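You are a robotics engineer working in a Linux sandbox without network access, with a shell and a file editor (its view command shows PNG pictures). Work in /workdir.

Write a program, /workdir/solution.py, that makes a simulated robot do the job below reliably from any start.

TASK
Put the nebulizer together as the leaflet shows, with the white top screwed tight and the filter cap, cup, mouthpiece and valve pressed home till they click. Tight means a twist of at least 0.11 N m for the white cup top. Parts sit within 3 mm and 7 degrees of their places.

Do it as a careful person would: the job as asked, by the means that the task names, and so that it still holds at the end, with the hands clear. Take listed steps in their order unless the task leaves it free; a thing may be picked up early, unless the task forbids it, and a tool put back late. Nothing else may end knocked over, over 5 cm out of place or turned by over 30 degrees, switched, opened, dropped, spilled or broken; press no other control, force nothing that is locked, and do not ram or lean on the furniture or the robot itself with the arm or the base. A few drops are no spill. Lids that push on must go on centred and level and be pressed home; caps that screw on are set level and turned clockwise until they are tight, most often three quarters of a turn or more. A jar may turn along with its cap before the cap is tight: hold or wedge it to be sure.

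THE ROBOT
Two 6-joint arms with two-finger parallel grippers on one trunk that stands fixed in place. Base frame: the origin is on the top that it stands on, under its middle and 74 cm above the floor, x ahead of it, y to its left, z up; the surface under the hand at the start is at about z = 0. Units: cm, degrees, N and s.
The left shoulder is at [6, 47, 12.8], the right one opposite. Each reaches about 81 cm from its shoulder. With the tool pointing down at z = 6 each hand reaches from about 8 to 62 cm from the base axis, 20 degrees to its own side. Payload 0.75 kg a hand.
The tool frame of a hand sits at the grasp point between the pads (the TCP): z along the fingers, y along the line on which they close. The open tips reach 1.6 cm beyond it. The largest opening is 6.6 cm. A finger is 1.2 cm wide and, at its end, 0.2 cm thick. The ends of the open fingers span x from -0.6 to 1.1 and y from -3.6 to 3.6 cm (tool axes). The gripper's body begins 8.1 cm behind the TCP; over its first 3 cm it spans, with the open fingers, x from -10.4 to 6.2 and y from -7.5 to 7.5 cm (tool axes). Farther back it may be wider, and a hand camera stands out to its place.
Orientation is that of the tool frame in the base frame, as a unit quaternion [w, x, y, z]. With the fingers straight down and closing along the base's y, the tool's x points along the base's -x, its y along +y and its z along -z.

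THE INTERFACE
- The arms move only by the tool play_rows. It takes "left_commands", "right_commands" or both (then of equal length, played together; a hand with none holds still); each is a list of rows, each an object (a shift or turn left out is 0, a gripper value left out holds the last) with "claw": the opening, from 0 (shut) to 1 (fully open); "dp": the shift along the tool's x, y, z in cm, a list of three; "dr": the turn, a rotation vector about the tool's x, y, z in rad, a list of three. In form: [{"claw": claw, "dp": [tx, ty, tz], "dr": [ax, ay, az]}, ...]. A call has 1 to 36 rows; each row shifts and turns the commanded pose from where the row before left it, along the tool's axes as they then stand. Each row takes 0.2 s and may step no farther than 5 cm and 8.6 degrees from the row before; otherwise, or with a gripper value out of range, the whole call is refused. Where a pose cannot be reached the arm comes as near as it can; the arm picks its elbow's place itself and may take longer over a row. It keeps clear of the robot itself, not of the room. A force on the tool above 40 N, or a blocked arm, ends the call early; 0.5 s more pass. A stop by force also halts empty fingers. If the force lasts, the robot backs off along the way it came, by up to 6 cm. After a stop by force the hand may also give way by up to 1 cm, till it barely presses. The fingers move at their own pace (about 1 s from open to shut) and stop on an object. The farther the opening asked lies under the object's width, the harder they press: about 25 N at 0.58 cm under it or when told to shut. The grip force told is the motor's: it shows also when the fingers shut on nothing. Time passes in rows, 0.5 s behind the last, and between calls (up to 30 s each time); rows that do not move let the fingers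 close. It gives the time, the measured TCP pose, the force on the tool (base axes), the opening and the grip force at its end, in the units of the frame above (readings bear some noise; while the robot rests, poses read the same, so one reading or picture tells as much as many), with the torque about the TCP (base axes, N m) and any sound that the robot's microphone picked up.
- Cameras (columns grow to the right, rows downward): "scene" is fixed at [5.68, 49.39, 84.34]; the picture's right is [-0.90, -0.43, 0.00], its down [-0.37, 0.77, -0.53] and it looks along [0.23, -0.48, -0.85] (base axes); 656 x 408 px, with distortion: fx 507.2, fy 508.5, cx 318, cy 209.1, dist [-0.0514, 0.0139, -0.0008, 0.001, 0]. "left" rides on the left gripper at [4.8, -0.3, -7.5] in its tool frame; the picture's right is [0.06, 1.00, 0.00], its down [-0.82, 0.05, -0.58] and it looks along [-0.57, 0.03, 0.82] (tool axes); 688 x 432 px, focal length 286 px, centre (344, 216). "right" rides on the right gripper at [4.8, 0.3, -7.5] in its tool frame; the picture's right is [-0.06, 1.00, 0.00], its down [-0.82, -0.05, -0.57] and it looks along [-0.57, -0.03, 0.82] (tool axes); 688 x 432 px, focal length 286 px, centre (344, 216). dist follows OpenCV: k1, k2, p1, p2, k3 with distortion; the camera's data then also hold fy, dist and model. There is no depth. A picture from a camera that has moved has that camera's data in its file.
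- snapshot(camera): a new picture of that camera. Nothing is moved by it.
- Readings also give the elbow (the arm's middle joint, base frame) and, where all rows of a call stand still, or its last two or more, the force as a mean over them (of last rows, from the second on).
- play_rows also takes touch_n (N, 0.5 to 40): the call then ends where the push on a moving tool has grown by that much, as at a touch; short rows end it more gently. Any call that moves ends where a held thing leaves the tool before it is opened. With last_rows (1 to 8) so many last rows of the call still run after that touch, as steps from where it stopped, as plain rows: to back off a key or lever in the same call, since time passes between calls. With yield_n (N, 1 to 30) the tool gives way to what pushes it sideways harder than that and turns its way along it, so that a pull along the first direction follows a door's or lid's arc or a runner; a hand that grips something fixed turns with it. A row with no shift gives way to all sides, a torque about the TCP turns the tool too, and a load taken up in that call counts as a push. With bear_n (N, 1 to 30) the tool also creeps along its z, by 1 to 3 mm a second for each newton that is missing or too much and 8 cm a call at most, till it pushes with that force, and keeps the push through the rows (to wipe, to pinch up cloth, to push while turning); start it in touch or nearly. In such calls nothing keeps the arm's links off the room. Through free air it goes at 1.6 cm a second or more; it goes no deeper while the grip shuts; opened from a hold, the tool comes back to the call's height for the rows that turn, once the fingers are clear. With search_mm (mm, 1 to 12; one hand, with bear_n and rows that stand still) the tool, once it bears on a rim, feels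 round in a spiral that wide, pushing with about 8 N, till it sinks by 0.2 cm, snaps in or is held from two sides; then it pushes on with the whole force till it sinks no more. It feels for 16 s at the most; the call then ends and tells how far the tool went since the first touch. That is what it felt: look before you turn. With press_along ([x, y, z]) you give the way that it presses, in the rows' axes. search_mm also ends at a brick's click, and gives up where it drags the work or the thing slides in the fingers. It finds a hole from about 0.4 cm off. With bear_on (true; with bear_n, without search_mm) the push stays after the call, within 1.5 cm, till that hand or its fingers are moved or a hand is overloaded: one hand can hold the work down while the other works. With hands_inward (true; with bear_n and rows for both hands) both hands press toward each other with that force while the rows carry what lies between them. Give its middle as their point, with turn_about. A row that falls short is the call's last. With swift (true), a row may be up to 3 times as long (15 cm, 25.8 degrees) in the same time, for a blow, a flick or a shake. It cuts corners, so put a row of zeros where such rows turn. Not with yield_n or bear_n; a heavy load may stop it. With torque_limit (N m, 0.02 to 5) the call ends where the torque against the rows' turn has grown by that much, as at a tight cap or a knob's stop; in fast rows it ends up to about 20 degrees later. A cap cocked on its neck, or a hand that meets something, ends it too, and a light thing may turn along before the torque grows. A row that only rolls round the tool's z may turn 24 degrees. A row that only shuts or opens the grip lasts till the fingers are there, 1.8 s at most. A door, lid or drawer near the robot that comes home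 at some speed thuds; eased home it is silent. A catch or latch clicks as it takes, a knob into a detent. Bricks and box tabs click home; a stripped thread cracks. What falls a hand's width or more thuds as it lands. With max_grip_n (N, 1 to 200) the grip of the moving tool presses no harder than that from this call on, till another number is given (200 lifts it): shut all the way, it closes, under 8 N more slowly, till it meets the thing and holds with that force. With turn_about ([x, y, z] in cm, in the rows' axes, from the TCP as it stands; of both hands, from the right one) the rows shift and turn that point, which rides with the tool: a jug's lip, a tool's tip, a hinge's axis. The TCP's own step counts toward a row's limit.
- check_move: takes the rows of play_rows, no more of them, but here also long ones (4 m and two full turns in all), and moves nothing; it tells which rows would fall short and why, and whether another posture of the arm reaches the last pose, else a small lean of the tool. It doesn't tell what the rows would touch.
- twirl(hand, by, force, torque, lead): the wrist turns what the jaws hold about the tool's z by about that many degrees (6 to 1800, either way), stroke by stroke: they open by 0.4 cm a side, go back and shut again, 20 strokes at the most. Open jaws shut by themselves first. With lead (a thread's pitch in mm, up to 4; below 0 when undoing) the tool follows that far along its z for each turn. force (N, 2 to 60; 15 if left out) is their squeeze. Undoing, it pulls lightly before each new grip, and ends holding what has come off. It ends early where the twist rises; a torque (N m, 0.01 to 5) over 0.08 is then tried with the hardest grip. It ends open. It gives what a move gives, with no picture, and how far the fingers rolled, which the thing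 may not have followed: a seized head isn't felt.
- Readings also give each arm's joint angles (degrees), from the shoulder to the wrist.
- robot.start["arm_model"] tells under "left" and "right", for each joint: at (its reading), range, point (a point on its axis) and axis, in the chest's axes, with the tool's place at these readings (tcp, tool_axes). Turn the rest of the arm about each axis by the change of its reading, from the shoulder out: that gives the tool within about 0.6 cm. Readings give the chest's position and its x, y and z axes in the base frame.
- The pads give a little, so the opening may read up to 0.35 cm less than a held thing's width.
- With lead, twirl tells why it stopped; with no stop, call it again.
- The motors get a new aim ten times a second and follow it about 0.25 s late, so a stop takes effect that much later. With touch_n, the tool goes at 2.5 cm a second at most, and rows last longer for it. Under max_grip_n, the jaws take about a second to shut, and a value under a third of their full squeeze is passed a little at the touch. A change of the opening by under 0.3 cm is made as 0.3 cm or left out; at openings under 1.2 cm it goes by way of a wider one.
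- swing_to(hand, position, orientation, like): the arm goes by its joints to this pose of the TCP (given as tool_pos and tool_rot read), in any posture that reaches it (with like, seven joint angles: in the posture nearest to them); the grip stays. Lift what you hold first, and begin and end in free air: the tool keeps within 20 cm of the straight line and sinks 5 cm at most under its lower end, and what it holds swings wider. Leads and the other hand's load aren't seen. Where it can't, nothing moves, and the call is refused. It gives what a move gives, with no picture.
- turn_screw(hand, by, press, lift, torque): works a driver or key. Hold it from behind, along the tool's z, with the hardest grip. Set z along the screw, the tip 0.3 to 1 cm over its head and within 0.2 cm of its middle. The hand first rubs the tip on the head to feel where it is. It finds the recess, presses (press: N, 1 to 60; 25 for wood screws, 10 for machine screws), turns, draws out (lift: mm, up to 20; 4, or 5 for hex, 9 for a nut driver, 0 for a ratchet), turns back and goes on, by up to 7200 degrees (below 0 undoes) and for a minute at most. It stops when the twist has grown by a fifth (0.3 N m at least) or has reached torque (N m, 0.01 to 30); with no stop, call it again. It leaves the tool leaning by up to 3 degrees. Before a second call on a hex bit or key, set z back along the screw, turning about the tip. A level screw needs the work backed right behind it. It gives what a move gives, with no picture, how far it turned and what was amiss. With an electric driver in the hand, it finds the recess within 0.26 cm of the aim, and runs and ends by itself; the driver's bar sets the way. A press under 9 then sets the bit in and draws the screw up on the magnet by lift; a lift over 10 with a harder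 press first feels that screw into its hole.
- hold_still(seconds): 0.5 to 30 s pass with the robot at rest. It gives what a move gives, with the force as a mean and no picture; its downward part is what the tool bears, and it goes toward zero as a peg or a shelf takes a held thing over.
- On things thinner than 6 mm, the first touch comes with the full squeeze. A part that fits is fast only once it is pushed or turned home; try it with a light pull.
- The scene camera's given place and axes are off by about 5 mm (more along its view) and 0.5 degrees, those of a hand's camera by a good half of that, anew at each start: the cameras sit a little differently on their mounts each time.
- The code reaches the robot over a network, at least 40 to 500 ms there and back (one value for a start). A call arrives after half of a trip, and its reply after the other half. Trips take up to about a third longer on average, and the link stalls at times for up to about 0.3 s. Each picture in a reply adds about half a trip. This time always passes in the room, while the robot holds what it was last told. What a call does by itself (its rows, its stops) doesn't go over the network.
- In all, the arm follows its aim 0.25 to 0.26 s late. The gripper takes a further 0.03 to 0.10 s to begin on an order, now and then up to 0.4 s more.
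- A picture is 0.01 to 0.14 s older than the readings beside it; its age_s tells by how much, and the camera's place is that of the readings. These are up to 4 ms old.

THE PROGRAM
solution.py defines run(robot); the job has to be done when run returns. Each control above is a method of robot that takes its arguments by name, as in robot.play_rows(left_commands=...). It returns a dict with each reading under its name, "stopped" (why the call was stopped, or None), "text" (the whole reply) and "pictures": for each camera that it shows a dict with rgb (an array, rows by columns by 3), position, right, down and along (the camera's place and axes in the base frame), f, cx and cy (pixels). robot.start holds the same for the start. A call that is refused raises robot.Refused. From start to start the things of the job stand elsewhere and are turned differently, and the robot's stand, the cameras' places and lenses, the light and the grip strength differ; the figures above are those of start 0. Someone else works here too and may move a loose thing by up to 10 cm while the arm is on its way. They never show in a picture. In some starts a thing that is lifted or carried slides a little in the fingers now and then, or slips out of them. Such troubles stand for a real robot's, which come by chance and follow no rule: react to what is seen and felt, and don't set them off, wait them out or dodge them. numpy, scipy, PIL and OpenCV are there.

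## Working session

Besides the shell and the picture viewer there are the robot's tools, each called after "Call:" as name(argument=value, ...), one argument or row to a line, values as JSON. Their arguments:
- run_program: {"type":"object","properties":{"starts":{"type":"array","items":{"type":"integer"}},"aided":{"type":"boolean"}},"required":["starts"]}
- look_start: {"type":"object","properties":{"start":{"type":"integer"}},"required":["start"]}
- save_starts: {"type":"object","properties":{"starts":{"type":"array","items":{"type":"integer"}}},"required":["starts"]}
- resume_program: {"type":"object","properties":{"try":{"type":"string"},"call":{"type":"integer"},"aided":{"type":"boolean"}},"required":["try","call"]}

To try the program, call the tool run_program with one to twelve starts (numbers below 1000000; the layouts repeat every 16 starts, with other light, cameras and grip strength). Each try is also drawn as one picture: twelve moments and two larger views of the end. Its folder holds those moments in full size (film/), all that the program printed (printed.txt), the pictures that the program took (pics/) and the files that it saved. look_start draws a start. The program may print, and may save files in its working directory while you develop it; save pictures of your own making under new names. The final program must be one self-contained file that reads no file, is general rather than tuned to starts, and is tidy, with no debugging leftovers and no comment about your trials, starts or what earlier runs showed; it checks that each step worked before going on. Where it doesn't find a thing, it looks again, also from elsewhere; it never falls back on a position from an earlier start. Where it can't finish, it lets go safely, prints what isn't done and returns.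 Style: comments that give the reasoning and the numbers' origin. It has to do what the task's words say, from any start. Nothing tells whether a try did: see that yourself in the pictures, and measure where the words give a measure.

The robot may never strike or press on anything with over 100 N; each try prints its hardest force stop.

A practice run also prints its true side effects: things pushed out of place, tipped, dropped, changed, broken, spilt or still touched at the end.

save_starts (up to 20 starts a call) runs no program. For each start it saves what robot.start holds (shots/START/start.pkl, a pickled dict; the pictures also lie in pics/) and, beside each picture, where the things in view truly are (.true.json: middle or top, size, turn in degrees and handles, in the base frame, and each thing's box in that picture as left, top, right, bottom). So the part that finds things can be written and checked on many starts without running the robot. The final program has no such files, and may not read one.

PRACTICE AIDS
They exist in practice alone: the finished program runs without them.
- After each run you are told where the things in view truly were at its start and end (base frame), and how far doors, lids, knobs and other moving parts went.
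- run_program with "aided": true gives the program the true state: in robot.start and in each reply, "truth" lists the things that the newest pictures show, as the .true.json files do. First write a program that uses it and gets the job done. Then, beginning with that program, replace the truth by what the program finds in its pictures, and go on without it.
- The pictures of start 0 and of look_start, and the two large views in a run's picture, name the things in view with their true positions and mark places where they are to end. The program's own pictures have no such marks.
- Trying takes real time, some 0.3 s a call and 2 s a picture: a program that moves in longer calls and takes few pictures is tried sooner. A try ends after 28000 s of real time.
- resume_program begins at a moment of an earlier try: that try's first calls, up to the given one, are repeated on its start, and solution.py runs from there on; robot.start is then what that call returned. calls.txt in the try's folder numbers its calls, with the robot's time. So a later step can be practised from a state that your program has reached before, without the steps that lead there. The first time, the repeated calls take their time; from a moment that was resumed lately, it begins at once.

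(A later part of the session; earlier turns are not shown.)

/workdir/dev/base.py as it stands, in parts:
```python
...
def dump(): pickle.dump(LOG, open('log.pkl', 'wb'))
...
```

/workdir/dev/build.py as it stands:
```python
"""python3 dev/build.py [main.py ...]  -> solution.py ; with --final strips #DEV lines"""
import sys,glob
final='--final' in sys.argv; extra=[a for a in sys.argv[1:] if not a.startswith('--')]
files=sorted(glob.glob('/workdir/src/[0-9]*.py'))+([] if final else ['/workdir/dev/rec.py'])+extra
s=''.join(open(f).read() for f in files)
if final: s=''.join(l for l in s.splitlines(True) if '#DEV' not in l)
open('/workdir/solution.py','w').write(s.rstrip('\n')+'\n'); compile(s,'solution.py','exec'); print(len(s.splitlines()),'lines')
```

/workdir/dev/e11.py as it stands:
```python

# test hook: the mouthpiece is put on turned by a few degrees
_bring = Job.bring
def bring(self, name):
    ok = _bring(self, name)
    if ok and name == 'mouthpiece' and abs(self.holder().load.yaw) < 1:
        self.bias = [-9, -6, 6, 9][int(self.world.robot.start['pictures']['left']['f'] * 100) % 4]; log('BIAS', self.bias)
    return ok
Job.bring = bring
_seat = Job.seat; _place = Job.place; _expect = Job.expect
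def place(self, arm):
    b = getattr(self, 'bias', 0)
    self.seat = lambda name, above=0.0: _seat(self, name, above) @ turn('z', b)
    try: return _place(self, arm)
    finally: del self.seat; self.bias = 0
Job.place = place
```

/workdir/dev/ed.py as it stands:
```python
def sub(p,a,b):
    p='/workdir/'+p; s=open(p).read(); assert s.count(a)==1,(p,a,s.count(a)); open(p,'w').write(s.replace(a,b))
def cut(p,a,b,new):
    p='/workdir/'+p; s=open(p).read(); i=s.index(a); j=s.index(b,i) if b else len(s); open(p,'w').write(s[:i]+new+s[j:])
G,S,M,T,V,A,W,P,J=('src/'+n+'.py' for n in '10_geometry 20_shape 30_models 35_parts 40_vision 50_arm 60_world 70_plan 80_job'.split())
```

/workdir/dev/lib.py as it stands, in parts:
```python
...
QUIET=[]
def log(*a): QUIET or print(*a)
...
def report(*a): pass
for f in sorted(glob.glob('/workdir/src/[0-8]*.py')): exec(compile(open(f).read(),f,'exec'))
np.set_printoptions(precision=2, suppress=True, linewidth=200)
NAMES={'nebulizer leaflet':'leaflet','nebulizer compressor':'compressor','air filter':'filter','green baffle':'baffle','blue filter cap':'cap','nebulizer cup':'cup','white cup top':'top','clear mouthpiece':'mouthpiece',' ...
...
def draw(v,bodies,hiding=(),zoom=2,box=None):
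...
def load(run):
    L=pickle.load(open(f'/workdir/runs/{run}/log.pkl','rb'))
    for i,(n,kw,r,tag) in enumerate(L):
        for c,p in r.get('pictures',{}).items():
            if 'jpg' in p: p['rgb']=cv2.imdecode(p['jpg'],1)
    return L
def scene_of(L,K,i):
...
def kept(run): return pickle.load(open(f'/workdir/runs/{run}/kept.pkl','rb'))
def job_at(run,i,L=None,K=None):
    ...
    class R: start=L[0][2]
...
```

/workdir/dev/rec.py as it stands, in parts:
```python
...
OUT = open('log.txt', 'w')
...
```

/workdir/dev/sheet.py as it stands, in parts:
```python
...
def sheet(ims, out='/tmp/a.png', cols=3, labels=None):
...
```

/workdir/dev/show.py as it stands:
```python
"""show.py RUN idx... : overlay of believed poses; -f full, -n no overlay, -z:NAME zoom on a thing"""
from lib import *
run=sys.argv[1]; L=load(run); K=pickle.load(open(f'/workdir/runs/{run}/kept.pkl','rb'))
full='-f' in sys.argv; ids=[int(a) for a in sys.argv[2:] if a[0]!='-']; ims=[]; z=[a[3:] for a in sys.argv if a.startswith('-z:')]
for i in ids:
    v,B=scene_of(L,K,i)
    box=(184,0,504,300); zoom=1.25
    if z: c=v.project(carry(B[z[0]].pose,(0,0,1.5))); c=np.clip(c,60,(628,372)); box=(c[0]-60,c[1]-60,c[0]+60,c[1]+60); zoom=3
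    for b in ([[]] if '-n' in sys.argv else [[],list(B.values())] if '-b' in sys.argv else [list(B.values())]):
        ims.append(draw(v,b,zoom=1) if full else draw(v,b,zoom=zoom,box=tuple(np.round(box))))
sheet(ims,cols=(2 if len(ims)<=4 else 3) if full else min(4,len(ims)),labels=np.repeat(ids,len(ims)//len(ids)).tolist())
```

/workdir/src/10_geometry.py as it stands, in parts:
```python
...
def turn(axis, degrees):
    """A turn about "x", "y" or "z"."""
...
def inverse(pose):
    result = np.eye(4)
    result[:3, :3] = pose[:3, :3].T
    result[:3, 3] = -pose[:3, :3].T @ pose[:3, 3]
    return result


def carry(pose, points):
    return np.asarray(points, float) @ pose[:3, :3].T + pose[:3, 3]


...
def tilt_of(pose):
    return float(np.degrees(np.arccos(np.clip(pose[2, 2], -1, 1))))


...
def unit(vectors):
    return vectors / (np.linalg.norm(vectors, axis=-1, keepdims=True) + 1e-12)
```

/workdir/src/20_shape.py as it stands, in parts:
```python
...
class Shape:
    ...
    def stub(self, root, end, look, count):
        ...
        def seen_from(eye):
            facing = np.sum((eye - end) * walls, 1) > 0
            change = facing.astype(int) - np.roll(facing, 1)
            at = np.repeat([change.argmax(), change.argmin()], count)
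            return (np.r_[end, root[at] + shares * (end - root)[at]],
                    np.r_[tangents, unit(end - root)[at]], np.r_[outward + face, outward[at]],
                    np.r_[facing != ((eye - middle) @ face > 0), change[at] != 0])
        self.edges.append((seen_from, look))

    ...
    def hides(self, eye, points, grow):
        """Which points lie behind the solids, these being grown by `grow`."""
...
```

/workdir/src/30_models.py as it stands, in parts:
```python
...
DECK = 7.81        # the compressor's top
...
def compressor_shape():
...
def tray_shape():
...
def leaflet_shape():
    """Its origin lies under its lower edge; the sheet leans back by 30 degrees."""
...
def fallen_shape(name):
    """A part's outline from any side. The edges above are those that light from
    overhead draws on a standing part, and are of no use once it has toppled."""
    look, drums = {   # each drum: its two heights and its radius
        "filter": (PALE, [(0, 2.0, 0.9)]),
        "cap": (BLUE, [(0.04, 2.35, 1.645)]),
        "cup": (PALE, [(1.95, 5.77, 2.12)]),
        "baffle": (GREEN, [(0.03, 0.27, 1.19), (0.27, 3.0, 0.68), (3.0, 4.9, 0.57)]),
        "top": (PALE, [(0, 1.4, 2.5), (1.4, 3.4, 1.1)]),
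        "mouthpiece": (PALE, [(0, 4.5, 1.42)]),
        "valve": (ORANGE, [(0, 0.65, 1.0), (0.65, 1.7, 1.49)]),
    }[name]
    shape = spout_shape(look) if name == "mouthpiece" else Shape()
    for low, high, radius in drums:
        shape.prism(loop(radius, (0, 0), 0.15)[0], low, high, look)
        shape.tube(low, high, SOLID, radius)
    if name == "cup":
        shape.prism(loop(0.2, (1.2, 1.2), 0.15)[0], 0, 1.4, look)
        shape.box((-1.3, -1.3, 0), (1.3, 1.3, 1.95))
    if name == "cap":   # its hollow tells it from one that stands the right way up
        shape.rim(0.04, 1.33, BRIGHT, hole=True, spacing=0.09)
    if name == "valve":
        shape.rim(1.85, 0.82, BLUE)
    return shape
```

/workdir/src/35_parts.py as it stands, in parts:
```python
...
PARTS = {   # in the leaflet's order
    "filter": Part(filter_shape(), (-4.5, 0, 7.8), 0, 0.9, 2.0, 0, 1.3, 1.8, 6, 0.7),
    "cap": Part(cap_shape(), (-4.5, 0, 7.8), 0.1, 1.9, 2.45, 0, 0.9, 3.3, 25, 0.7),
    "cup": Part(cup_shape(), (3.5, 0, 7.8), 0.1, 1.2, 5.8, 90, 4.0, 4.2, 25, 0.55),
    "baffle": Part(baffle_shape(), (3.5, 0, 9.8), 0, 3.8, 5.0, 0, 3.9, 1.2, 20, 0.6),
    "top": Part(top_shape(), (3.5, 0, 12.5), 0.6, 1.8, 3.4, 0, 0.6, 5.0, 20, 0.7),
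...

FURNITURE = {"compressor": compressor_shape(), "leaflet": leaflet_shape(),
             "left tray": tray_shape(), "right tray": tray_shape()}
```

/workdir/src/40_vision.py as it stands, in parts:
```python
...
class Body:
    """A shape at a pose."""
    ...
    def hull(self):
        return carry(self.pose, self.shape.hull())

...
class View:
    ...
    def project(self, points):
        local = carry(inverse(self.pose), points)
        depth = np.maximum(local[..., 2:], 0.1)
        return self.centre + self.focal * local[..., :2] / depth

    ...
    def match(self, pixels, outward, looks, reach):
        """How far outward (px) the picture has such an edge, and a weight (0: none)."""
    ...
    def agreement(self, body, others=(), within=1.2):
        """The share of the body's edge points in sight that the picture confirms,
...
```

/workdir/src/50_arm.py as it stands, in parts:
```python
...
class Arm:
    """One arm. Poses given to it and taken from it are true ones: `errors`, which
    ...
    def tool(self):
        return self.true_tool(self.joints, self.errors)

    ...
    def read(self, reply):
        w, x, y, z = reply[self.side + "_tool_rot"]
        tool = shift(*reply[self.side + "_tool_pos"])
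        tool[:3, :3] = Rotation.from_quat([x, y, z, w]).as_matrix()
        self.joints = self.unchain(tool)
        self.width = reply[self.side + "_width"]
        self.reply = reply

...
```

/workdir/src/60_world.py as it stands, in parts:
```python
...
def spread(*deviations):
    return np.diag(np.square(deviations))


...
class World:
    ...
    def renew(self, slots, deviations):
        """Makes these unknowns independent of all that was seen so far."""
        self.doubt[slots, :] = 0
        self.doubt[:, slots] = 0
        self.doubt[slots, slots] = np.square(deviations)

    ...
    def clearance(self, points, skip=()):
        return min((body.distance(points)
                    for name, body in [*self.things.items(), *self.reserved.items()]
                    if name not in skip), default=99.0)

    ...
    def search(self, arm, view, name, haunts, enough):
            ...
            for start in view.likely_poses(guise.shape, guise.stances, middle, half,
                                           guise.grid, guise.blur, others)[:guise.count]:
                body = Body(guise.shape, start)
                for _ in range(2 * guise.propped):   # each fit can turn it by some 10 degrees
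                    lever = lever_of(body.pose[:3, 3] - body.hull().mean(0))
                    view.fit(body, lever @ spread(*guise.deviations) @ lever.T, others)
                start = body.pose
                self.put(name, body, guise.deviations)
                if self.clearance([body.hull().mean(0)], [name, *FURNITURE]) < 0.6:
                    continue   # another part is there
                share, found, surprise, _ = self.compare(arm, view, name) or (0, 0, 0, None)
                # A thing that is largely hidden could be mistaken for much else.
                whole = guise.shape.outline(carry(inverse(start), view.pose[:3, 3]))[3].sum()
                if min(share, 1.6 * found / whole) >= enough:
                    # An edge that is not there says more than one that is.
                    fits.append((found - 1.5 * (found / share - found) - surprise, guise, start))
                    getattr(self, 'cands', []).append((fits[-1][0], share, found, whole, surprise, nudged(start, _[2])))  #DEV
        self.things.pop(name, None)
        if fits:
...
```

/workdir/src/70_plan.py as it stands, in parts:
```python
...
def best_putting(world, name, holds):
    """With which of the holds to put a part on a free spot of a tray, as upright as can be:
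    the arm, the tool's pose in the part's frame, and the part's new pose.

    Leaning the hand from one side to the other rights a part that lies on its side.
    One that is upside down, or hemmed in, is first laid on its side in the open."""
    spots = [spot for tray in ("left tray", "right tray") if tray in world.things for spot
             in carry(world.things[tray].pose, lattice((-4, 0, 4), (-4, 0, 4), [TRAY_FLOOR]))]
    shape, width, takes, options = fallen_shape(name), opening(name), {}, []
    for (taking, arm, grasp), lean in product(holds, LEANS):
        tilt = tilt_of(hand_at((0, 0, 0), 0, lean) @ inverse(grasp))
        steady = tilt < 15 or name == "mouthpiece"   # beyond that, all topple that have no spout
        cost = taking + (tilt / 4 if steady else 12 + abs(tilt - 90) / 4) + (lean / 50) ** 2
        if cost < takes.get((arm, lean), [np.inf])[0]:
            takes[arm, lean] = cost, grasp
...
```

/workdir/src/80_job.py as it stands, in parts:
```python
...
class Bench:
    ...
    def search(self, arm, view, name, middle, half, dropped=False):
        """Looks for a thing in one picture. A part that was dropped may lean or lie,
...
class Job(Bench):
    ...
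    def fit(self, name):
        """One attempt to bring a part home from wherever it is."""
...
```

```bash
cd /workdir/dev; python3 show.py 039_start179 746 751 763 -b -z:valve; cp /tmp/a.png /tmp/b.png; python3 show.py 039_start186 83 85 -b -z:cap; cp /tmp/a.png /tmp/c.png;  python3 show.py 039_start181 89 91 -b -z:cap; python3 - <<'E'
import cv2,numpy as np
I=[cv2.imread(f'/tmp/{n}.png') for n in 'bca']; w=max(i.shape[1] for i in I)
cv2.imwrite('/tmp/a.png',np.vstack([np.pad(i,((0,0),(0,w-i.shape[1]),(0,0))) for i in I]))
E
```

```text
(no output)
```

View /tmp/a.png

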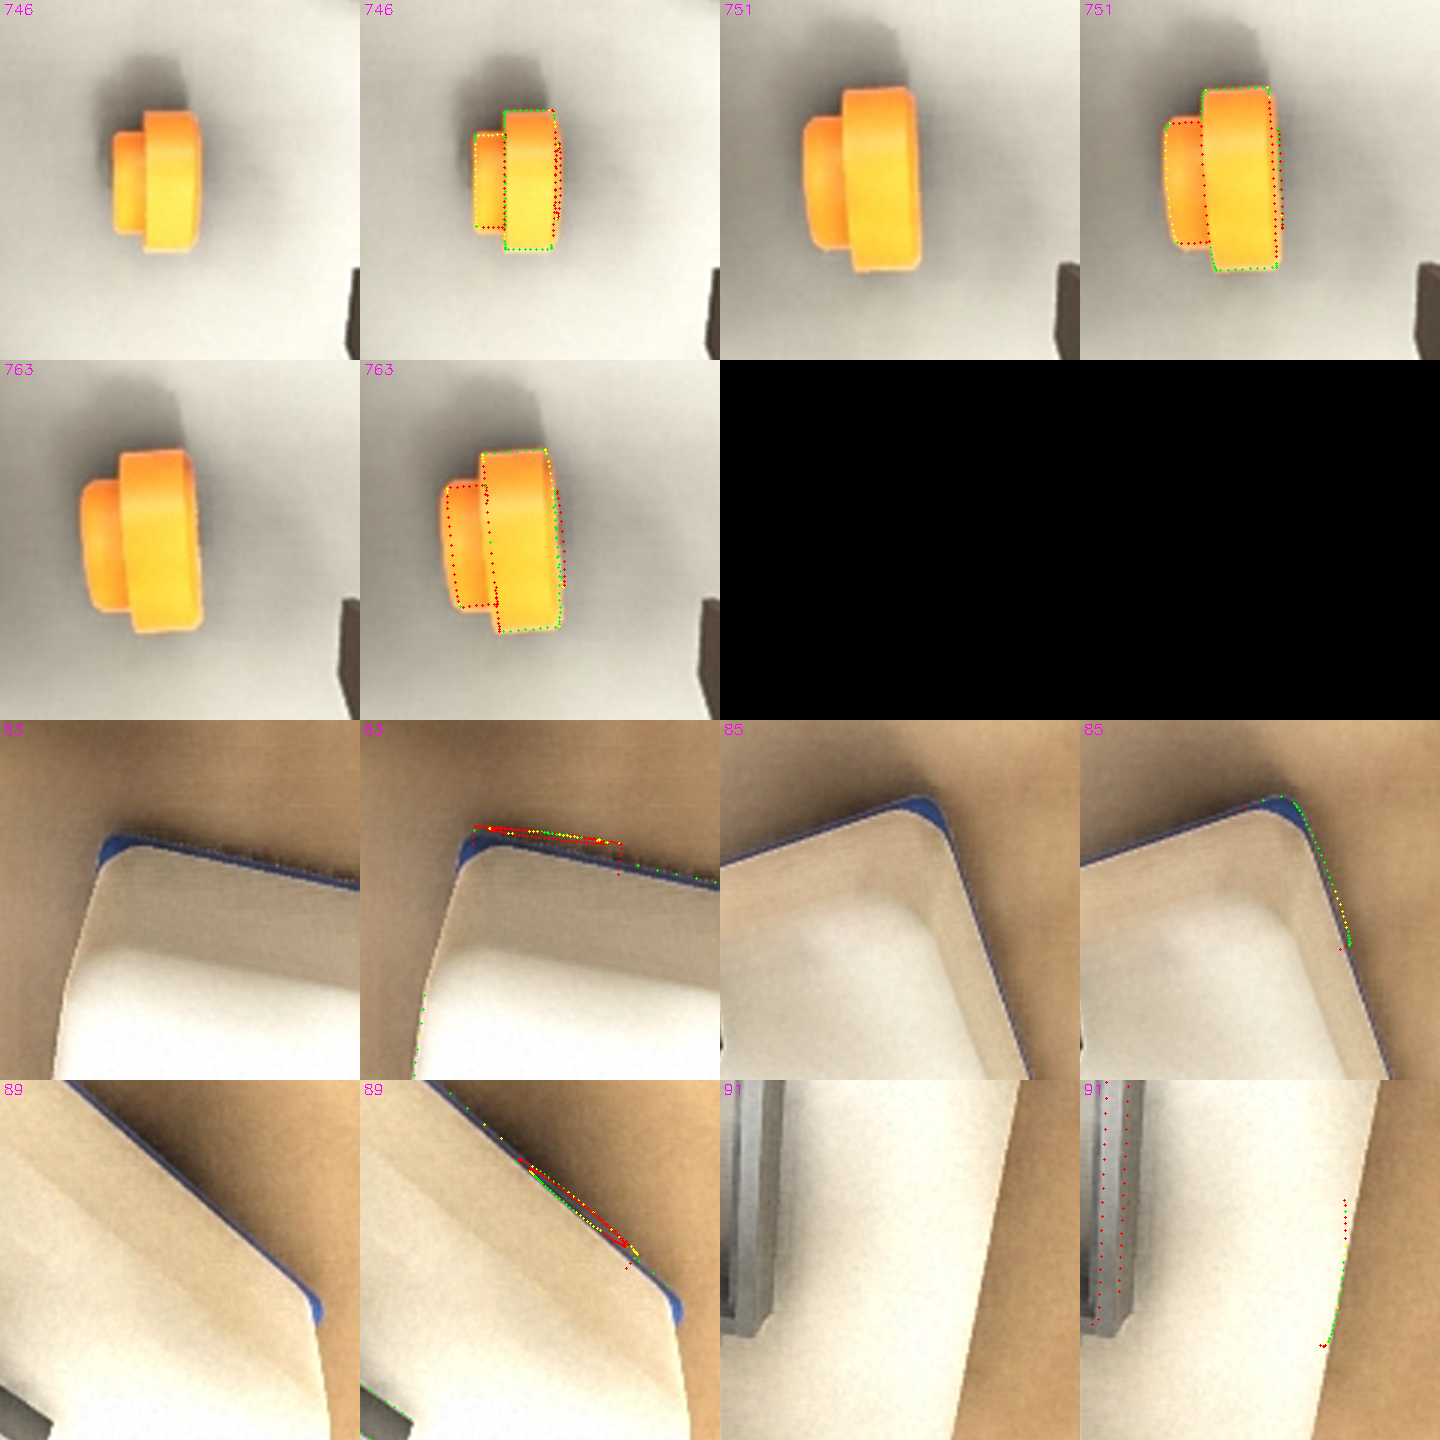

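```bash
cd /workdir/dev; python3 - <<'E'
from ed import *
sub(S,'''            return (np.r_[end, root[at] + shares * (end - root)[at]],
                    np.r_[tangents, unit(end - root)[at]], np.r_[outward + face, outward[at]],
                    np.r_[facing != ((eye - middle) @ face > 0), change[at] != 0])
''','''            points = np.r_[end, root[at] + shares * (end - root)[at]]
            on_itself = self.hides(2 * points - eye, points, -0.08)   # like on like makes no edge
            return (points, np.r_[tangents, unit(end - root)[at]],
                    np.r_[outward + face, outward[at]],
                    np.r_[facing != ((eye - middle) @ face > 0), change[at] != 0] & ~on_itself)
''')
sub(M,'[(0, 0.65, 1.0), (0.65, 1.7, 1.49)]','VD')
E
cat > u3.py <<'E'
from lib import *
import lib
cases=[]
for run in sorted(glob.glob('../runs/0[23]*/log.txt')):
    if 'DROP valve' not in open(run).read(): continue
    run=run.split('/')[2]; L=load(run); K=kept(run)
    ids=[i for i in K if 'valve' in K[i]['things'] and tilt_of(K[i]['things']['valve'])>25]
    ok=[]
    for i in ids:
        t=[x for x in L[i][2].get('truth') or [] if NAMES.get(x['name'])=='valve']
        P=K[i]['things']['valve']
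        if t and abs(t[0]['tilt']-tilt_of(P))<15 and np.linalg.norm(carry(P,(0,0,.9))-t[0]['centre'])<1: ok.append(i)
    ok=ok[:8]; print(run,len(ids),ok)
    for i in ok: cases.append((run,i,*scene_of(L,K,i)))
for VD in ([(0, 0.65, 1.0), (0.65, 1.7, 1.49)],[(0,0.7,1.08),(0.7,1.75,1.49)],[(0,0.7,1.1),(0.7,1.8,1.5)],[(0.05,0.7,1.15),(0.7,1.78,1.5)],[(-0.03,0.7,1.08),(0.68,1.78,1.48)]):
    lib.VD=VD; R=[]; ims=[]
    for run,i,v,B in cases:
        b=Body(fallen_shape('valve'),B['valve'].pose); o=[x for n,x in B.items() if n!='valve']
        for _ in range(2): v.fit(b,spread(.1,.1,.1,4,4,4),o)
        R.append(v.agreement(b,o)[0]); c=np.clip(v.project(carry(b.pose,(0,0,.9))),60,(628,372)).round(); ims.append(draw(v,[b],o,2,(c[0]-60,c[1]-60,c[0]+60,c[1]+60)))
    print(VD,np.mean(R).round(3),np.array(R))
    if VD[1][1]==1.8: sheet(ims,cols=7)
E
python3 u3.py 2>&1 | tail; grep -n "VD" ../src/*.py
```

```text
  File "/workdir/dev/u3.py", line 14, in <module>
    for i in ok: cases.append((run,i,*scene_of(L,K,i)))
                                      ~~~~~~~~^^^^^^^
  File "/workdir/dev/lib.py", line 60, in scene_of
    if tilt_of(p)>25: SH[n]=fallen_shape(n)
                            ~~~~~~~~~~~~^^^
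  File "/workdir/src/30_models.py", line 204, in fallen_shape
    "valve": (ORANGE, VD),
                      ^^
NameError: name 'VD' is not defined
../src/30_models.py:204:        "valve": (ORANGE, VD),
```

```bash
cd /workdir/dev; sed -i 's/^cases=\[\]/cases=[]; lib.VD=[(0,1,1)]/' u3.py; python3 u3.py 2>&1 | tail -20
```

```text
023_start22 0 []
039_start179 39 [746, 748, 751, 758, 760, 763, 770, 772]
039_start184 0 []
039_start187 0 []
[(0, 0.65, 1.0), (0.65, 1.7, 1.49)] 0.772 [0.54 0.9  0.75 0.79 0.94 0.58 0.74 0.93]
[(0, 0.7, 1.08), (0.7, 1.75, 1.49)] 0.893 [0.88 0.98 0.83 0.88 0.97 0.73 0.9  0.99]
[(0, 0.7, 1.1), (0.7, 1.8, 1.5)] 0.833 [0.91 0.85 0.77 0.87 0.85 0.7  0.89 0.83]
[(0.05, 0.7, 1.15), (0.7, 1.78, 1.5)] 0.837 [0.9  0.89 0.75 0.91 0.89 0.6  0.91 0.86]
[(-0.03, 0.7, 1.08), (0.68, 1.78, 1.48)] 0.866 [0.88 0.89 0.8  0.87 0.92 0.81 0.85 0.9 ]
```

View /tmp/a.png

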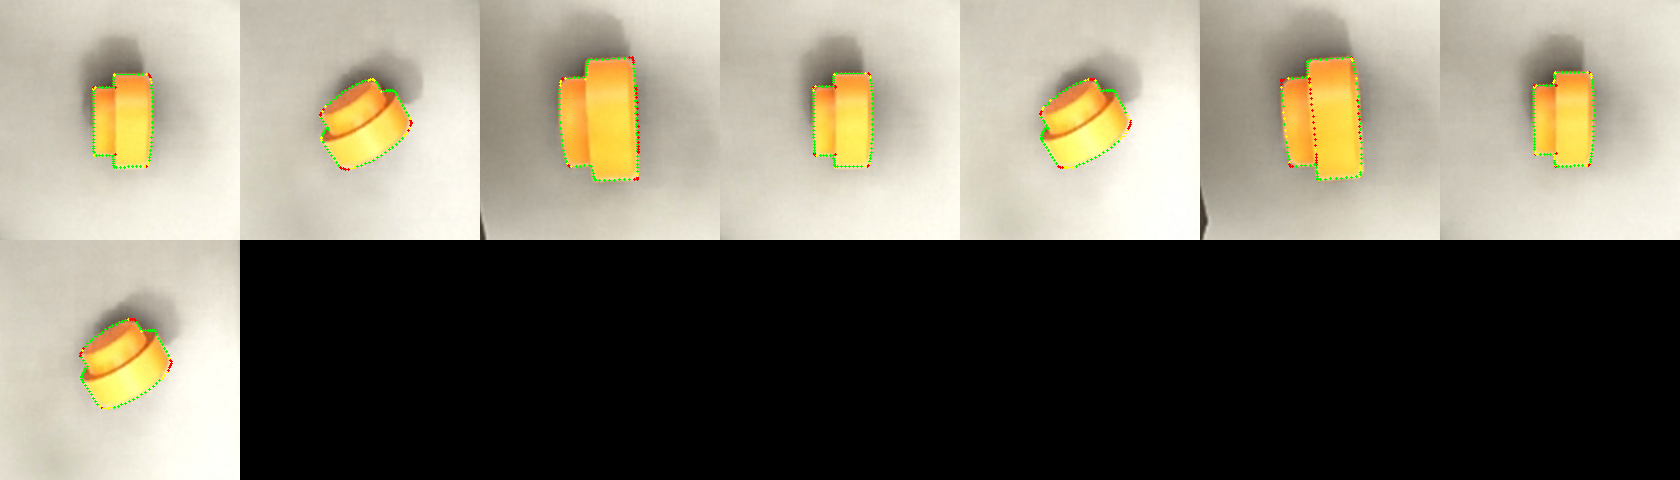

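```bash
cd /workdir/dev; python3 - <<'E'
from ed import *
sub(M,'VD','[(0, 0.7, 1.08), (0.7, 1.74, 1.49)]')
sub(W,'''                if self.clearance([body.hull().mean(0)], [name, *FURNITURE]) < 0.6:
                    continue   # another part is there
''','''                core = body.hull().mean(0)
                hosts = FURNITURE if core[2] > DECK else TRAYS   # a part may sit on a seat or peg
                if self.clearance([core], [name, *hosts]) < 0.6:
                    continue   # another thing is there
''')
sub(T,'''FURNITURE = {"compressor": compressor_shape(), "leaflet": leaflet_shape(),
             "left tray": tray_shape(), "right tray": tray_shape()}''','''TRAYS = {"left tray": tray_shape(), "right tray": tray_shape()}
FURNITURE = {"compressor": compressor_shape(), "leaflet": leaflet_shape(), **TRAYS}''')
sub(P,'for tray in ("left tray", "right tray") if','for tray in TRAYS if')
E
sed -i "s#glob.glob('/workdir/src/\[0-8\]\*.py')#glob.glob(os.environ.get('SRC','/workdir/src')+'/[0-8]*.py')#" lib.py; grep -n SRC lib.py
cat > sb.py <<'E'
"""search benchmark. sb.py make | sb.py run OUT [name]"""
from lib import *
import re,time
if sys.argv[1]=='make':
    os.makedirs('/tmp/sb',exist_ok=True)
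    for f in sorted(glob.glob('../runs/0[2-9]*/log.txt')):
        txt=open(f).read(); run=f.split('/')[2]
        if 'TRUE' not in txt or int(run[:3])<29 or glob.glob(f'/tmp/sb/{run}_*'): continue
        ids=[];cur=None
        for l in txt.split('\n'):
            m=re.match(r'\[(\d+)\] -- find (\w+)',l)
            if m: cur=m.group(2)
            m=re.match(r'\[(\d+)\]    search (\w+)',l)
            if m and m.group(2)==cur and cur in PARTS: ids.append((int(m.group(1)),cur))
        if not ids: continue
        L=load(run); K=kept(run)
        for i,name in ids[:25]:
            t=[x for e in L[i:] for x in e[2].get('truth') or [] if NAMES.get(x['name'])==name][:1]
            pickle.dump((run,i,name,t,{0:L[0],i:L[i]},{j:K[j] for j in K if j<=i}),open(f'/tmp/sb/{run}_{i}_{name}.pkl','wb'))
        print(run,len(ids))
else:
    R={}; QUIET.append(1)
    for f in sorted(glob.glob('/tmp/sb/*'+(sys.argv[3] if len(sys.argv)>3 else '')+'.pkl')):
        run,i,name,t,L,K=pickle.load(open(f,'rb'))
        job,v=job_at(run,i,L,K); job.things.pop(name,None); arm=[a for a in job.arms if a.side==K[i]['side']][0]
        job.world.renew(job.world.slots[arm],Arm.ERRORS*0.1); point=v.pose[:3,3]+22*(arm.tool@turn('y',-17))[:3,2]; t0=time.time()
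        c=np.array(t[0]['centre']) if t else np.array([0,0,99.]); px=v.project(c); O=list(job.things.values())
        there=bool(t) and 25<px[0]<663 and 20<px[1]<410 and v.free[int(px[1]),int(px[0])]>0 and np.abs(c-point)[:2].max()<12.5 and not any(o.shape.hides(carry(inverse(o.pose),v.pose[:3,3]),carry(inverse(o.pose),[c]),0)[0] for o in O)
        ok=job.search(arm,v,name,point,12,True); d=dt=0
        if ok: b=job.things[name]; d=np.linalg.norm(carry(b.pose,(0,-1.45 if name=='mouthpiece' else 0,PARTS[name].height/2))-c); dt=abs(tilt_of(b.pose)-(t[0]['tilt'] if t else 0)); dt=min(dt,abs(180-tilt_of(b.pose)-t[0]['tilt'])) if name=='filter' and t else dt
        res=('right' if d<1.2 and dt<16 else 'misread' if d<3.5 else 'false') if ok else 'missed' if there else 'empty'
        print(f.split('/')[-1][:-4],res,there,'%.1f %.0f'%(d,dt),t and t[0]['tilt'],'%.0fs'%(time.time()-t0),file=open(sys.argv[2],'a'))
E
python3 sb.py make; rm -f /tmp/old.txt /tmp/new.txt; export OMP_NUM_THREADS=1 OPENBLAS_NUM_THREADS=1; cp -r ../src /tmp/src_a; (SRC=/workdir/dev/backup/src_v12 nohup python3 sb.py run /tmp/old.txt >/tmp/o1 2>&1 &) ; (SRC=/tmp/src_a nohup python3 sb.py run /tmp/new.txt >/tmp/o2 2>&1 &); cd ..; python3 dev/build.py dev/e11.py
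```

```text
8:for f in sorted(glob.glob(os.environ.get('SRC','/workdir/src')+'/[0-8]*.py')): exec(compile(open(f).read(),f,'exec'))
033_start178 8
033_start180 23
033_start188 18
033_start189 2
033_start190 11
033_start191 8
037_start224 8
039_start176 15
039_start179 31
039_start181 3
039_start182 9
039_start183 29
039_start184 3
039_start186 2
039_start187 3
2137 lines
```

Call:
run_program(
  starts=[238,239,232,161],
  aided=true,
)

```text
start 238: the program ran to its end; ended at 1030 s after 609 calls; force stops 0; side effects: none; picture: runs/043_start238/film.png
truly, at the start (base frame, cm): nebulizer compressor middle [38.9, 7.0, 4.6], turned 148.0 degrees; air filter middle [27.6, 33.0, 1.4], turned -95.0 degrees; green baffle middle [28.3, -14.1, 2.9], turned -85.0 degrees; blue filter cap middle [27.0, 26.0, 1.6], turned -95.0 degrees; nebulizer cup middle [34.3, 28.9, 3.3], turned -95.0 degrees; white cup top middle [35.8, -13.8, 2.1], turned -85.0 degrees; clear mouthpiece middle [35.5, -21.5, 2.7], turned -85.0 degrees; orange valve middle [28.2, -21.6, 1.3], turned -85.0 degrees; gray peg tray middle [32.6, -17.8, 1.0], turned -85.0 degrees; small gray tray middle [30.8, 29.2, 0.6], turned -95.0 degrees; nebulizer leaflet middle [60.9, 12.8, 13.3], turned -89.0 degrees
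truly, at the end (base frame, cm): nebulizer compressor middle [37.8, 7.2, 4.6], turned 145.0 degrees; blue filter cap middle [41.5, 4.6, 9.0], turned -158.0 degrees; white cup top middle [35.0, 9.1, 14.2], turned -23.0 degrees; clear mouthpiece middle [35.8, 10.3, 16.1], turned 144.0 degrees; orange valve middle [35.0, 9.2, 18.6], turned -14.0 degrees; blue pajama top middle [33.7, 61.9, 3.0], its own corners (two of the hem, then the upper outer ends) [[36.2, 62.9, 1.2], [33.9, 63.7, 0.1], [27.5, 70.5, 0.1], [36.7, 52.0, 1.6]], the middle of its top edge [28.6, 59.9, 0.2], 22% lying open; small gray tray middle [30.8, 29.2, 0.6], turned -95.0 degrees; gray peg tray middle [32.5, -17.8, 1.0], turned -86.0 degrees
mouthpiece TROUBLE the mouthpiece does not sit right
The nebulizer is put together.

start 239: the program ran to its end; ended at 898 s after 538 calls; force stops 0; side effects: none; picture: runs/043_start239/film.png
truly, at the start (base frame, cm): nebulizer compressor middle [40.0, -6.3, 4.6], turned -104.0 degrees; air filter middle [29.2, 21.2, 1.4], turned -78.0 degrees; green baffle middle [32.7, -27.6, 2.9], turned -111.0 degrees; blue filter cap middle [30.5, 14.3, 1.6], turned -78.0 degrees; nebulizer cup middle [36.7, 19.1, 3.3], turned -78.0 degrees; white cup top middle [39.6, -30.7, 2.1], turned -111.0 degrees; clear mouthpiece middle [35.9, -37.5, 2.7], turned -111.0 degrees; orange valve middle [29.3, -34.4, 1.3], turned -111.0 degrees; small gray tray middle [33.3, 18.4, 0.6], turned -78.0 degrees; gray peg tray middle [35.0, -32.8, 1.0], turned -111.0 degrees; nebulizer leaflet middle [61.2, -8.2, 13.3], turned -86.0 degrees
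truly, at the end (base frame, cm): nebulizer compressor middle [39.3, -7.1, 4.6], turned -109.0 degrees; green baffle middle [38.1, -10.4, 12.3], turned -40.0 degrees; blue filter cap middle [40.7, -2.9, 9.0], turned -130.0 degrees; nebulizer cup middle [38.1, -10.4, 10.7], turned -19.0 degrees; white cup top middle [38.1, -10.4, 14.2], turned -56.0 degrees; clear mouthpiece middle [36.8, -9.9, 16.2], turned -112.0 degrees; orange valve middle [38.1, -10.5, 18.6], turned -51.0 degrees; blue pajama top middle [33.7, 46.9, 3.0], its own corners (two of the hem, then the upper outer ends) [[36.2, 47.9, 1.2], [33.9, 48.7, 0.1], [27.5, 55.5, 0.1], [36.7, 37.0, 1.6]], the middle of its top edge [28.6, 44.9, 0.2], 22% lying open; gray peg tray middle [34.9, -32.8, 1.0], turned -112.0 degrees; small gray tray middle [33.3, 18.4, 0.6], turned -78.0 degrees
The nebulizer is put together.

start 232: the program ran to its end; ended at 851 s after 567 calls; force stops 0; side effects: none; picture: runs/043_start232/film.png
truly, at the start (base frame, cm): nebulizer compressor middle [39.6, 2.4, 4.6], turned -173.0 degrees; air filter middle [28.4, 29.3, 1.4], turned -73.0 degrees; green baffle middle [27.9, -13.7, 2.9], turned -80.0 degrees; blue filter cap middle [30.5, 22.6, 1.6], turned -73.0 degrees; nebulizer cup middle [36.1, 27.9, 3.3], turned -73.0 degrees; white cup top middle [35.3, -12.6, 2.1], turned -80.0 degrees; clear mouthpiece middle [35.8, -20.4, 2.7], turned -80.0 degrees; orange valve middle [28.5, -21.2, 1.3], turned -80.0 degrees; gray peg tray middle [32.5, -16.9, 1.0], turned -80.0 degrees; small gray tray middle [32.8, 26.9, 0.6], turned -73.0 degrees; nebulizer leaflet middle [62.2, 4.3, 13.3], turned -88.0 degrees
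truly, at the end (base frame, cm): nebulizer compressor middle [38.3, 2.8, 4.6], turned -176.0 degrees; green baffle middle [34.8, 2.6, 12.3], turned -46.0 degrees; blue filter cap middle [42.8, 3.1, 9.0], turned -121.0 degrees; nebulizer cup middle [34.8, 2.6, 10.7], turned -84.0 degrees; white cup top middle [34.8, 2.6, 14.2], turned -98.0 degrees; clear mouthpiece middle [34.9, 4.0, 16.1], turned 177.0 degrees; orange valve middle [34.8, 2.6, 18.6], turned -18.0 degrees; blue pajama top middle [33.7, 56.9, 3.0], its own corners (two of the hem, then the upper outer ends) [[36.2, 57.9, 1.2], [33.9, 58.7, 0.1], [27.5, 65.5, 0.1], [36.7, 47.0, 1.6]], the middle of its top edge [28.7, 54.9, 0.2], 22% lying open; small gray tray middle [32.8, 26.9, 0.6], turned -73.0 degrees; gray peg tray middle [32.4, -16.9, 1.0], turned -80.0 degrees
The nebulizer is put together.

start 161: the program ran to its end; ended at 1008 s after 656 calls; force stops 0; side effects: none; picture: runs/043_start161/film.png
truly, at the start (base frame, cm): nebulizer compressor middle [32.7, 7.8, 4.6], turned 77.0 degrees; air filter middle [28.2, 34.0, 1.4], turned -93.0 degrees; green baffle middle [33.4, -13.4, 2.9], turned -98.0 degrees; blue filter cap middle [27.9, 27.0, 1.6], turned -93.0 degrees; nebulizer cup middle [35.0, 30.1, 3.3], turned -93.0 degrees; white cup top middle [40.7, -14.8, 2.1], turned -98.0 degrees; clear mouthpiece middle [38.7, -22.3, 2.7], turned -98.0 degrees; orange valve middle [31.6, -20.8, 1.3], turned -98.0 degrees; gray peg tray middle [36.7, -18.0, 1.0], turned -98.0 degrees; nebulizer leaflet middle [58.0, 17.6, 13.3], turned -94.0 degrees; small gray tray middle [31.6, 30.3, 0.6], turned -93.0 degrees
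truly, at the end (base frame, cm): nebulizer compressor middle [32.4, 7.8, 4.6], turned 78.0 degrees; blue filter cap middle [31.4, 3.4, 9.0], turned -176.0 degrees; white cup top middle [33.1, 11.2, 14.2], turned -39.0 degrees; clear mouthpiece middle [34.5, 10.9, 16.1], turned 76.0 degrees; orange valve middle [33.1, 11.2, 18.6], turned -22.0 degrees; blue pajama top middle [33.7, 61.9, 3.0], its own corners (two of the hem, then the upper outer ends) [[36.2, 62.9, 1.2], [33.9, 63.7, 0.1], [27.5, 70.5, 0.1], [36.7, 52.0, 1.6]], the middle of its top edge [28.7, 59.9, 0.2], 22% lying open; small gray tray middle [31.6, 30.3, 0.6], turned -93.0 degrees; gray peg tray middle [36.7, -18.0, 1.0], turned -98.0 degrees
top TROUBLE something has been moved
The nebulizer is put together.
```

```bash
cd /workdir/runs; for r in 043_start238 043_start239 043_start232 043_start161; do echo == $r; awk '/BIAS/{print} /   rest /{b=""} {b=b"\n"$0} /== fit valve 0/{print b}' $r/log.txt | grep -v "push \|miss \|track\|  in " | cut -c1-150 | tail -42; done; cat /tmp/o1 /tmp/o2; wc -l /tmp/old.txt /tmp/new.txt
```

```text
== 043_start238
[382] BIAS -9
[454] BIAS -9

[477]    rest [ 0.    0.05  0.28 -0.63 -0.35  0.39]
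[486]      # play_rows ['heard: snap']
[487]    pushed [ 0.02  0.02 -0.55 -0.17  0.3   0.48]
[488]    look left compr=0.90 right=1.00 valve=1.00
[488]    twist [ 0.01 -0.02 -0.47  0.32 -0.13  1.5 ]
[490]    look left compr=0.93 right=0.99 mouth=0.89 valve=1.00
[492]    look left compr=0.87 right=0.99 mouth=0.81 valve=1.00
[492]    EST mouthpiece [35.26  8.89 13.93] yaw 136.2 tilt 0.4 TRUE [36.2, 10.4, 16.1] yaw 136.0 tilt 0 z [13.9, 18.4]
[492]    off mouthpiece [-0.02  0.   -0.02] 0.4 -7.2
[492] press mouthpiece left 0
[494]    look left compr=0.85 right=1.00 mouth=0.82
[497]    look left compr=0.89 mouth=0.82
[499]    look left compr=0.91 mouth=0.79
[501]    look left compr=0.91 right=0.97 mouth=0.88
[505]    on [-0.    0.03  0.12 -0.1   0.09  0.04]
[517]    look left compr=0.89 right=1.00 mouth=0.87
[517]    EST mouthpiece [35.23  8.94 14.02] yaw 136.3 tilt 0.4 TRUE [36.2, 10.4, 16.1] yaw 136.0 tilt 0 z [13.9, 18.4]
[521]    look left compr=0.89 right=1.00 mouth=0.83
[523]    look left compr=0.92 right=1.00 mouth=0.81
[523]    askew -7.3 left 0
[523]    EST mouthpiece [35.24  8.89 13.92] yaw 136.1 tilt 0.2 TRUE [36.2, 10.4, 16.1] yaw 136.0 tilt 0 z [13.9, 18.4]
[523]    EST compressor [38.02  6.82 -0.  ] yaw 143.5 tilt 0.1 TRUE [38.1, 7.3, 4.6] yaw 144.0 tilt 0 z [0.0, 9.1]
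[526]    squared 2.7 [-0.01, 0.09, -0.09]
[530]    look left compr=0.87 right=1.00 mouth=0.93
[532]    look left compr=0.91 right=1.00 mouth=0.86
[532]    askew -0.2 left 0
[532]    EST mouthpiece [35.24  8.91 13.88] yaw 143.3 tilt 0.4 TRUE [36.1, 10.5, 16.1] yaw 143.0 tilt 0 z [13.9, 18.4]
[532]    EST compressor [38.01  6.82 -0.  ] yaw 143.5 tilt 0.1 TRUE [38.1, 7.3, 4.6] yaw 144.0 tilt 0 z [0.0, 9.1]
[532]    off mouthpiece [-0.02 -0.02 -0.08] 0.3 -0.2
[532] == fit valve 0
== 043_start239
[405]      # play_rows ['heard: snap']
[406]    pushed [-0.05 -0.04 -0.48  0.44  0.35  0.12]
[407]    look right compr=0.89 right=0.98
[407]    twist [-0.11  0.   -0.47  0.38 -0.63  0.59]
[409]    look right compr=0.89 right=0.98 mouth=0.89
[411]    look right compr=0.93 left =1.00 right=0.99 mouth=0.88 valve=0.99
[411]    EST mouthpiece [ 38.18 -10.41  13.91] yaw -117.8 tilt 2.1 TRUE [36.9, -9.5, 16.2] yaw -117.0 tilt 2 z [13.8, 18.5]
[411]    off mouthpiece [-0.   -0.03 -0.05] 2.0 -8.5
[411] press mouthpiece right 0
[413]    look right compr=0.78 left =0.97 mouth=0.80
[416]    look right compr=0.73 left =0.97 mouth=0.92
[418]    look right compr=0.80 left =0.97 mouth=0.89
[420]    look right compr=0.85 left =0.99 mouth=0.86
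[421]    on [ 0.05 -0.01 -0.02  0.07 -0.35  0.06]
[433]    look right compr=0.77 left =0.96 mouth=0.92
[433]    EST mouthpiece [ 38.13 -10.54  13.99] yaw -117.9 tilt 0.9 TRUE [37.0, -9.5, 16.2] yaw -117.0 tilt 1 z [13.9, 18.5]
[437]    look right compr=0.88 left =1.00 mouth=0.80
[439]    look right compr=0.88 left =1.00 mouth=0.96
[439]    askew -8.3 right 0
[439]    EST mouthpiece [ 38.13 -10.48  13.97] yaw -117.6 tilt 0.9 TRUE [37.0, -9.5, 16.2] yaw -117.0 tilt 1 z [13.9, 18.5]
[439]    EST compressor [39.3  -7.17  0.01] yaw -109.3 tilt 0.1 TRUE [39.4, -6.8, 4.6] yaw -109.0 tilt 0 z [0.0, 9.1]
[442]    squared 2.7 [-0.22, 0.28, -0.1]
[446]    look right compr=0.86 left =1.00 mouth=0.62
[448]    look right compr=0.90 left =1.00 mouth=0.64
[448]    askew -3.8 right 0
[448]    EST mouthpiece [ 38.09 -10.56  13.58] yaw -112.7 tilt 0.9 TRUE [36.9, -9.7, 16.2] yaw -111.0 tilt 1 z [13.9, 18.5]
[448]    EST compressor [39.3  -7.21  0.01] yaw -108.9 tilt 0.1 TRUE [39.4, -6.9, 4.6] yaw -108.0 tilt 0 z [0.0, 9.1]
[451]    squared 2.7 [0.32, -0.26, -0.01]
[455]    look right compr=0.88 left =1.00 mouth=0.84
[457]    look right compr=0.85 left =1.00 mouth=0.59
[457]    askew -3.6 right 0
[457]    EST mouthpiece [ 38.12 -10.61  13.47] yaw -112.5 tilt 1.3 TRUE [36.9, -9.8, 16.2] yaw -111.0 tilt 1 z [13.9, 18.5]
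[457]    EST compressor [39.29 -7.27  0.01] yaw -108.9 tilt 0.1 TRUE [39.3, -7.0, 4.6] yaw -108.0 tilt 0 z [0.0, 9.1]
[460]    squared 2.7 [-0.13, 0.32, -0.1]
[464]    look right compr=0.87 left =1.00 mouth=0.85
[466]    look right compr=0.87 left =1.00 mouth=0.86
[466]    askew -3.6 right 0
[466]    EST mouthpiece [ 38.1  -10.61  13.49] yaw -112.4 tilt 1.1 TRUE [36.9, -9.8, 16.2] yaw -111.0 tilt 1 z [13.9, 18.5]
[466]    EST compressor [39.27 -7.27  0.01] yaw -108.9 tilt 0.1 TRUE [39.3, -7.0, 4.6] yaw -108.0 tilt 0 z [0.0, 9.1]
[469]    squared 2.7 [0.31, -0.21, 0.01]
[471]    off mouthpiece [-0. -0.  0.] 0.0 0.0
[471] == fit valve 0
== 043_start232
[423]    look right compr=0.83 left =0.97
[423]    twist [ 0.06  0.09 -0.44 -1.31  0.84 -3.58]
[426]    look right compr=0.85 left =0.99
[426]    twist [ 0.05  0.07 -0.46 -0.82  0.4  -0.99]
[428]    look right compr=0.85 left =0.98 mouth=0.93
[430]    look right compr=0.94 left =0.99 mouth=0.97
[430]    EST mouthpiece [34.71  2.68 13.94] yaw 171.7 tilt 1.0 TRUE [35.3, 4.2, 16.2] yaw 172.0 tilt 1 z [13.9, 18.5]
[430]    off mouthpiece [-0.02 -0.02 -0.02] 1.0 -10.9
[430] press mouthpiece left 10
[433]    look left compr=0.88 right=0.99 mouth=0.88
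[436]    look left compr=0.89 right=1.00 mouth=0.89 valve=1.00
[438]    look left compr=0.91 right=1.00 mouth=0.86
[440]    look left compr=0.91 right=0.99 mouth=0.89
[441]    on [ 0.02 -0.01  0.02 -0.07  0.03 -0.03]
[454]    look left compr=0.88 right=0.99 mouth=0.91
[454]    EST mouthpiece [34.71  2.81 14.  ] yaw 171.9 tilt 0.5 TRUE [35.3, 4.3, 16.1] yaw 172.0 tilt 1 z [13.8, 18.5]
[458]    look left compr=0.91 right=1.00 mouth=0.91
[460]    look left compr=0.89 right=0.99 mouth=0.92
[460]    askew -10.6 left 5
[460]    EST mouthpiece [34.7   2.8  13.98] yaw 172.0 tilt 0.5 TRUE [35.3, 4.3, 16.1] yaw 172.0 tilt 1 z [13.8, 18.5]
[460]    EST compressor [38.18  2.92  0.  ] yaw -177.4 tilt 0.1 TRUE [38.6, 3.0, 4.6] yaw -177.0 tilt 0 z [0.0, 9.1]
[463]    squared 2.7 [-0.08, 0.04, -0.2]
[467]    look left compr=0.92 right=0.99 mouth=0.91
[469]    look left compr=0.91 right=1.00 mouth=0.98
[469]    askew -8.0 left 5
[469]    EST mouthpiece [34.71  2.8  13.96] yaw 174.5 tilt 0.7 TRUE [35.2, 4.3, 16.2] yaw 174.0 tilt 1 z [13.8, 18.5]
[469]    EST compressor [38.18  2.93  0.01] yaw -177.4 tilt 0.1 TRUE [38.6, 3.0, 4.6] yaw -177.0 tilt 0 z [0.0, 9.1]
[472]    squared 2.7 [-0.2, -0.26, -0.03]
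[476]    look left compr=0.93 right=1.00 mouth=0.93
[478]    look left compr=0.92 right=1.00 mouth=0.94
[478]    askew -7.6 left 5
[478]    EST mouthpiece [34.63  2.94 13.95] yaw 174.3 tilt 0.7 TRUE [35.1, 4.4, 16.2] yaw 174.0 tilt 1 z [13.8, 18.5]
[478]    EST compressor [38.09  3.03  0.01] yaw -178.2 tilt 0.1 TRUE [38.5, 3.1, 4.6] yaw -178.0 tilt 0 z [0.0, 9.1]
[481]    squared 2.71 [-0.34, -0.12, -0.09]
[485]    look left compr=0.91 right=1.00 mouth=0.94
[487]    look left compr=0.89 right=0.98 mouth=0.94
[487]    askew -6.8 left 5
[487]    EST mouthpiece [34.61  2.96 13.97] yaw 175.0 tilt 0.7 TRUE [35.1, 4.4, 16.2] yaw 175.0 tilt 1 z [13.9, 18.5]
[487]    EST compressor [38.08  3.03  0.01] yaw -178.2 tilt 0.1 TRUE [38.5, 3.1, 4.6] yaw -178.0 tilt 0 z [0.0, 9.1]
[490]    squared 2.71 [-0.22, 0.02, -0.11]
[492]    off mouthpiece [-0.  0. -0.] 0.0 0.0
[492] == fit valve 0
== 043_start161
[503]    rest [-0.04  0.06 -0.01 -0.41 -0.63  0.28]
[516]      # play_rows ['heard: snap']
[516]    pushed [-0.16  0.06 -1.41  0.6  -0.2   0.13]
[517]    look left compr=0.84 left =1.00 right=1.00
[517]    twist [-0.14  0.05 -1.43  0.59 -0.19  0.13]
[519]    look left compr=0.87 left =1.00 right=1.00 mouth=0.94
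[521]    look left compr=0.96 left =1.00 right=0.98 mouth=0.97 valve=1.00
[521]    EST mouthpiece [33.63 10.86 13.99] yaw 68.2 tilt 0.8 TRUE [34.6, 10.8, 16.2] yaw 69.0 tilt 1 z [13.9, 18.5]
[521]    off mouthpiece [0.   0.01 0.03] 0.8 -8.8
[521] press mouthpiece left 0
[523]    look left compr=0.90 right=0.99 mouth=0.98
[526]    look left compr=0.92 right=0.98 mouth=0.89
[528]    look left compr=0.97 right=1.00 mouth=0.95
[530]    look left compr=0.97 right=1.00 mouth=0.99
[531]    on [ 0.04  0.02  0.01 -0.07 -0.04 -0.26]
[545]    look left compr=0.93 right=0.97 mouth=0.99 valve=1.00
[545]    EST mouthpiece [33.65 10.83 13.88] yaw 68.9 tilt 0.5 TRUE [34.6, 10.8, 16.1] yaw 69.0 tilt 0 z [13.9, 18.4]
[549]    look left compr=0.90 right=1.00 mouth=1.00
[551]    look left compr=0.94 right=1.00 mouth=0.93
[551]    askew -8.0 left 0
[551]    EST mouthpiece [33.66 10.8  13.84] yaw 68.9 tilt 0.4 TRUE [34.6, 10.8, 16.1] yaw 69.0 tilt 0 z [13.9, 18.4]
[551]    EST compressor [32.82  7.47  0.01] yaw 77.0 tilt 0.1 TRUE [32.5, 7.9, 4.6] yaw 77.0 tilt 0 z [0.0, 9.1]
[554]    squared 2.77 [-0.31, -0.22, -0.09]
[558]    look left compr=0.94 right=1.00 mouth=0.97
[560]    look left compr=0.93 right=0.99 mouth=0.92
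[560]    askew -6.2 left 0
[560]    EST mouthpiece [33.59 10.8  13.85] yaw 71.2 tilt 0.3 TRUE [34.6, 10.9, 16.1] yaw 71.0 tilt 0 z [13.9, 18.4]
[560]    EST compressor [32.78  7.45  0.01] yaw 77.4 tilt 0.1 TRUE [32.5, 7.9, 4.6] yaw 78.0 tilt 0 z [0.0, 9.1]
[563]    squared 2.75 [-0.24, -0.33, -0.08]
[567]    look left compr=0.86 right=1.00 mouth=0.99
[569]    look left compr=0.92 right=0.98 mouth=0.97
[569]    askew -4.0 left 0
[569]    EST mouthpiece [33.54 10.84 13.84] yaw 73.7 tilt 0.4 TRUE [34.5, 11.0, 16.2] yaw 74.0 tilt 0 z [13.9, 18.4]
[569]    EST compressor [32.75  7.48  0.01] yaw 77.7 tilt 0.1 TRUE [32.5, 7.9, 4.6] yaw 78.0 tilt 0 z [0.0, 9.1]
[572]    squared 2.74 [-0.25, -0.3, -0.21]
[576]    look left compr=0.90 right=0.99 mouth=1.00
[578]    look left compr=0.91 right=0.98 mouth=0.98
[578]    askew -1.5 left 0
[578]    EST mouthpiece [33.56 10.84 13.85] yaw 76.2 tilt 0.2 TRUE [34.5, 11.0, 16.2] yaw 76.0 tilt 0 z [13.9, 18.4]
[578]    EST compressor [32.76  7.49  0.01] yaw 77.7 tilt 0.1 TRUE [32.5, 7.9, 4.6] yaw 78.0 tilt 0 z [0.0, 9.1]
[578]    off mouthpiece [-0.06 -0.05 -0.12] 0.2 -1.5
[578] == fit valve 0
  61 /tmp/old.txt
  57 /tmp/new.txt
 118 total
```

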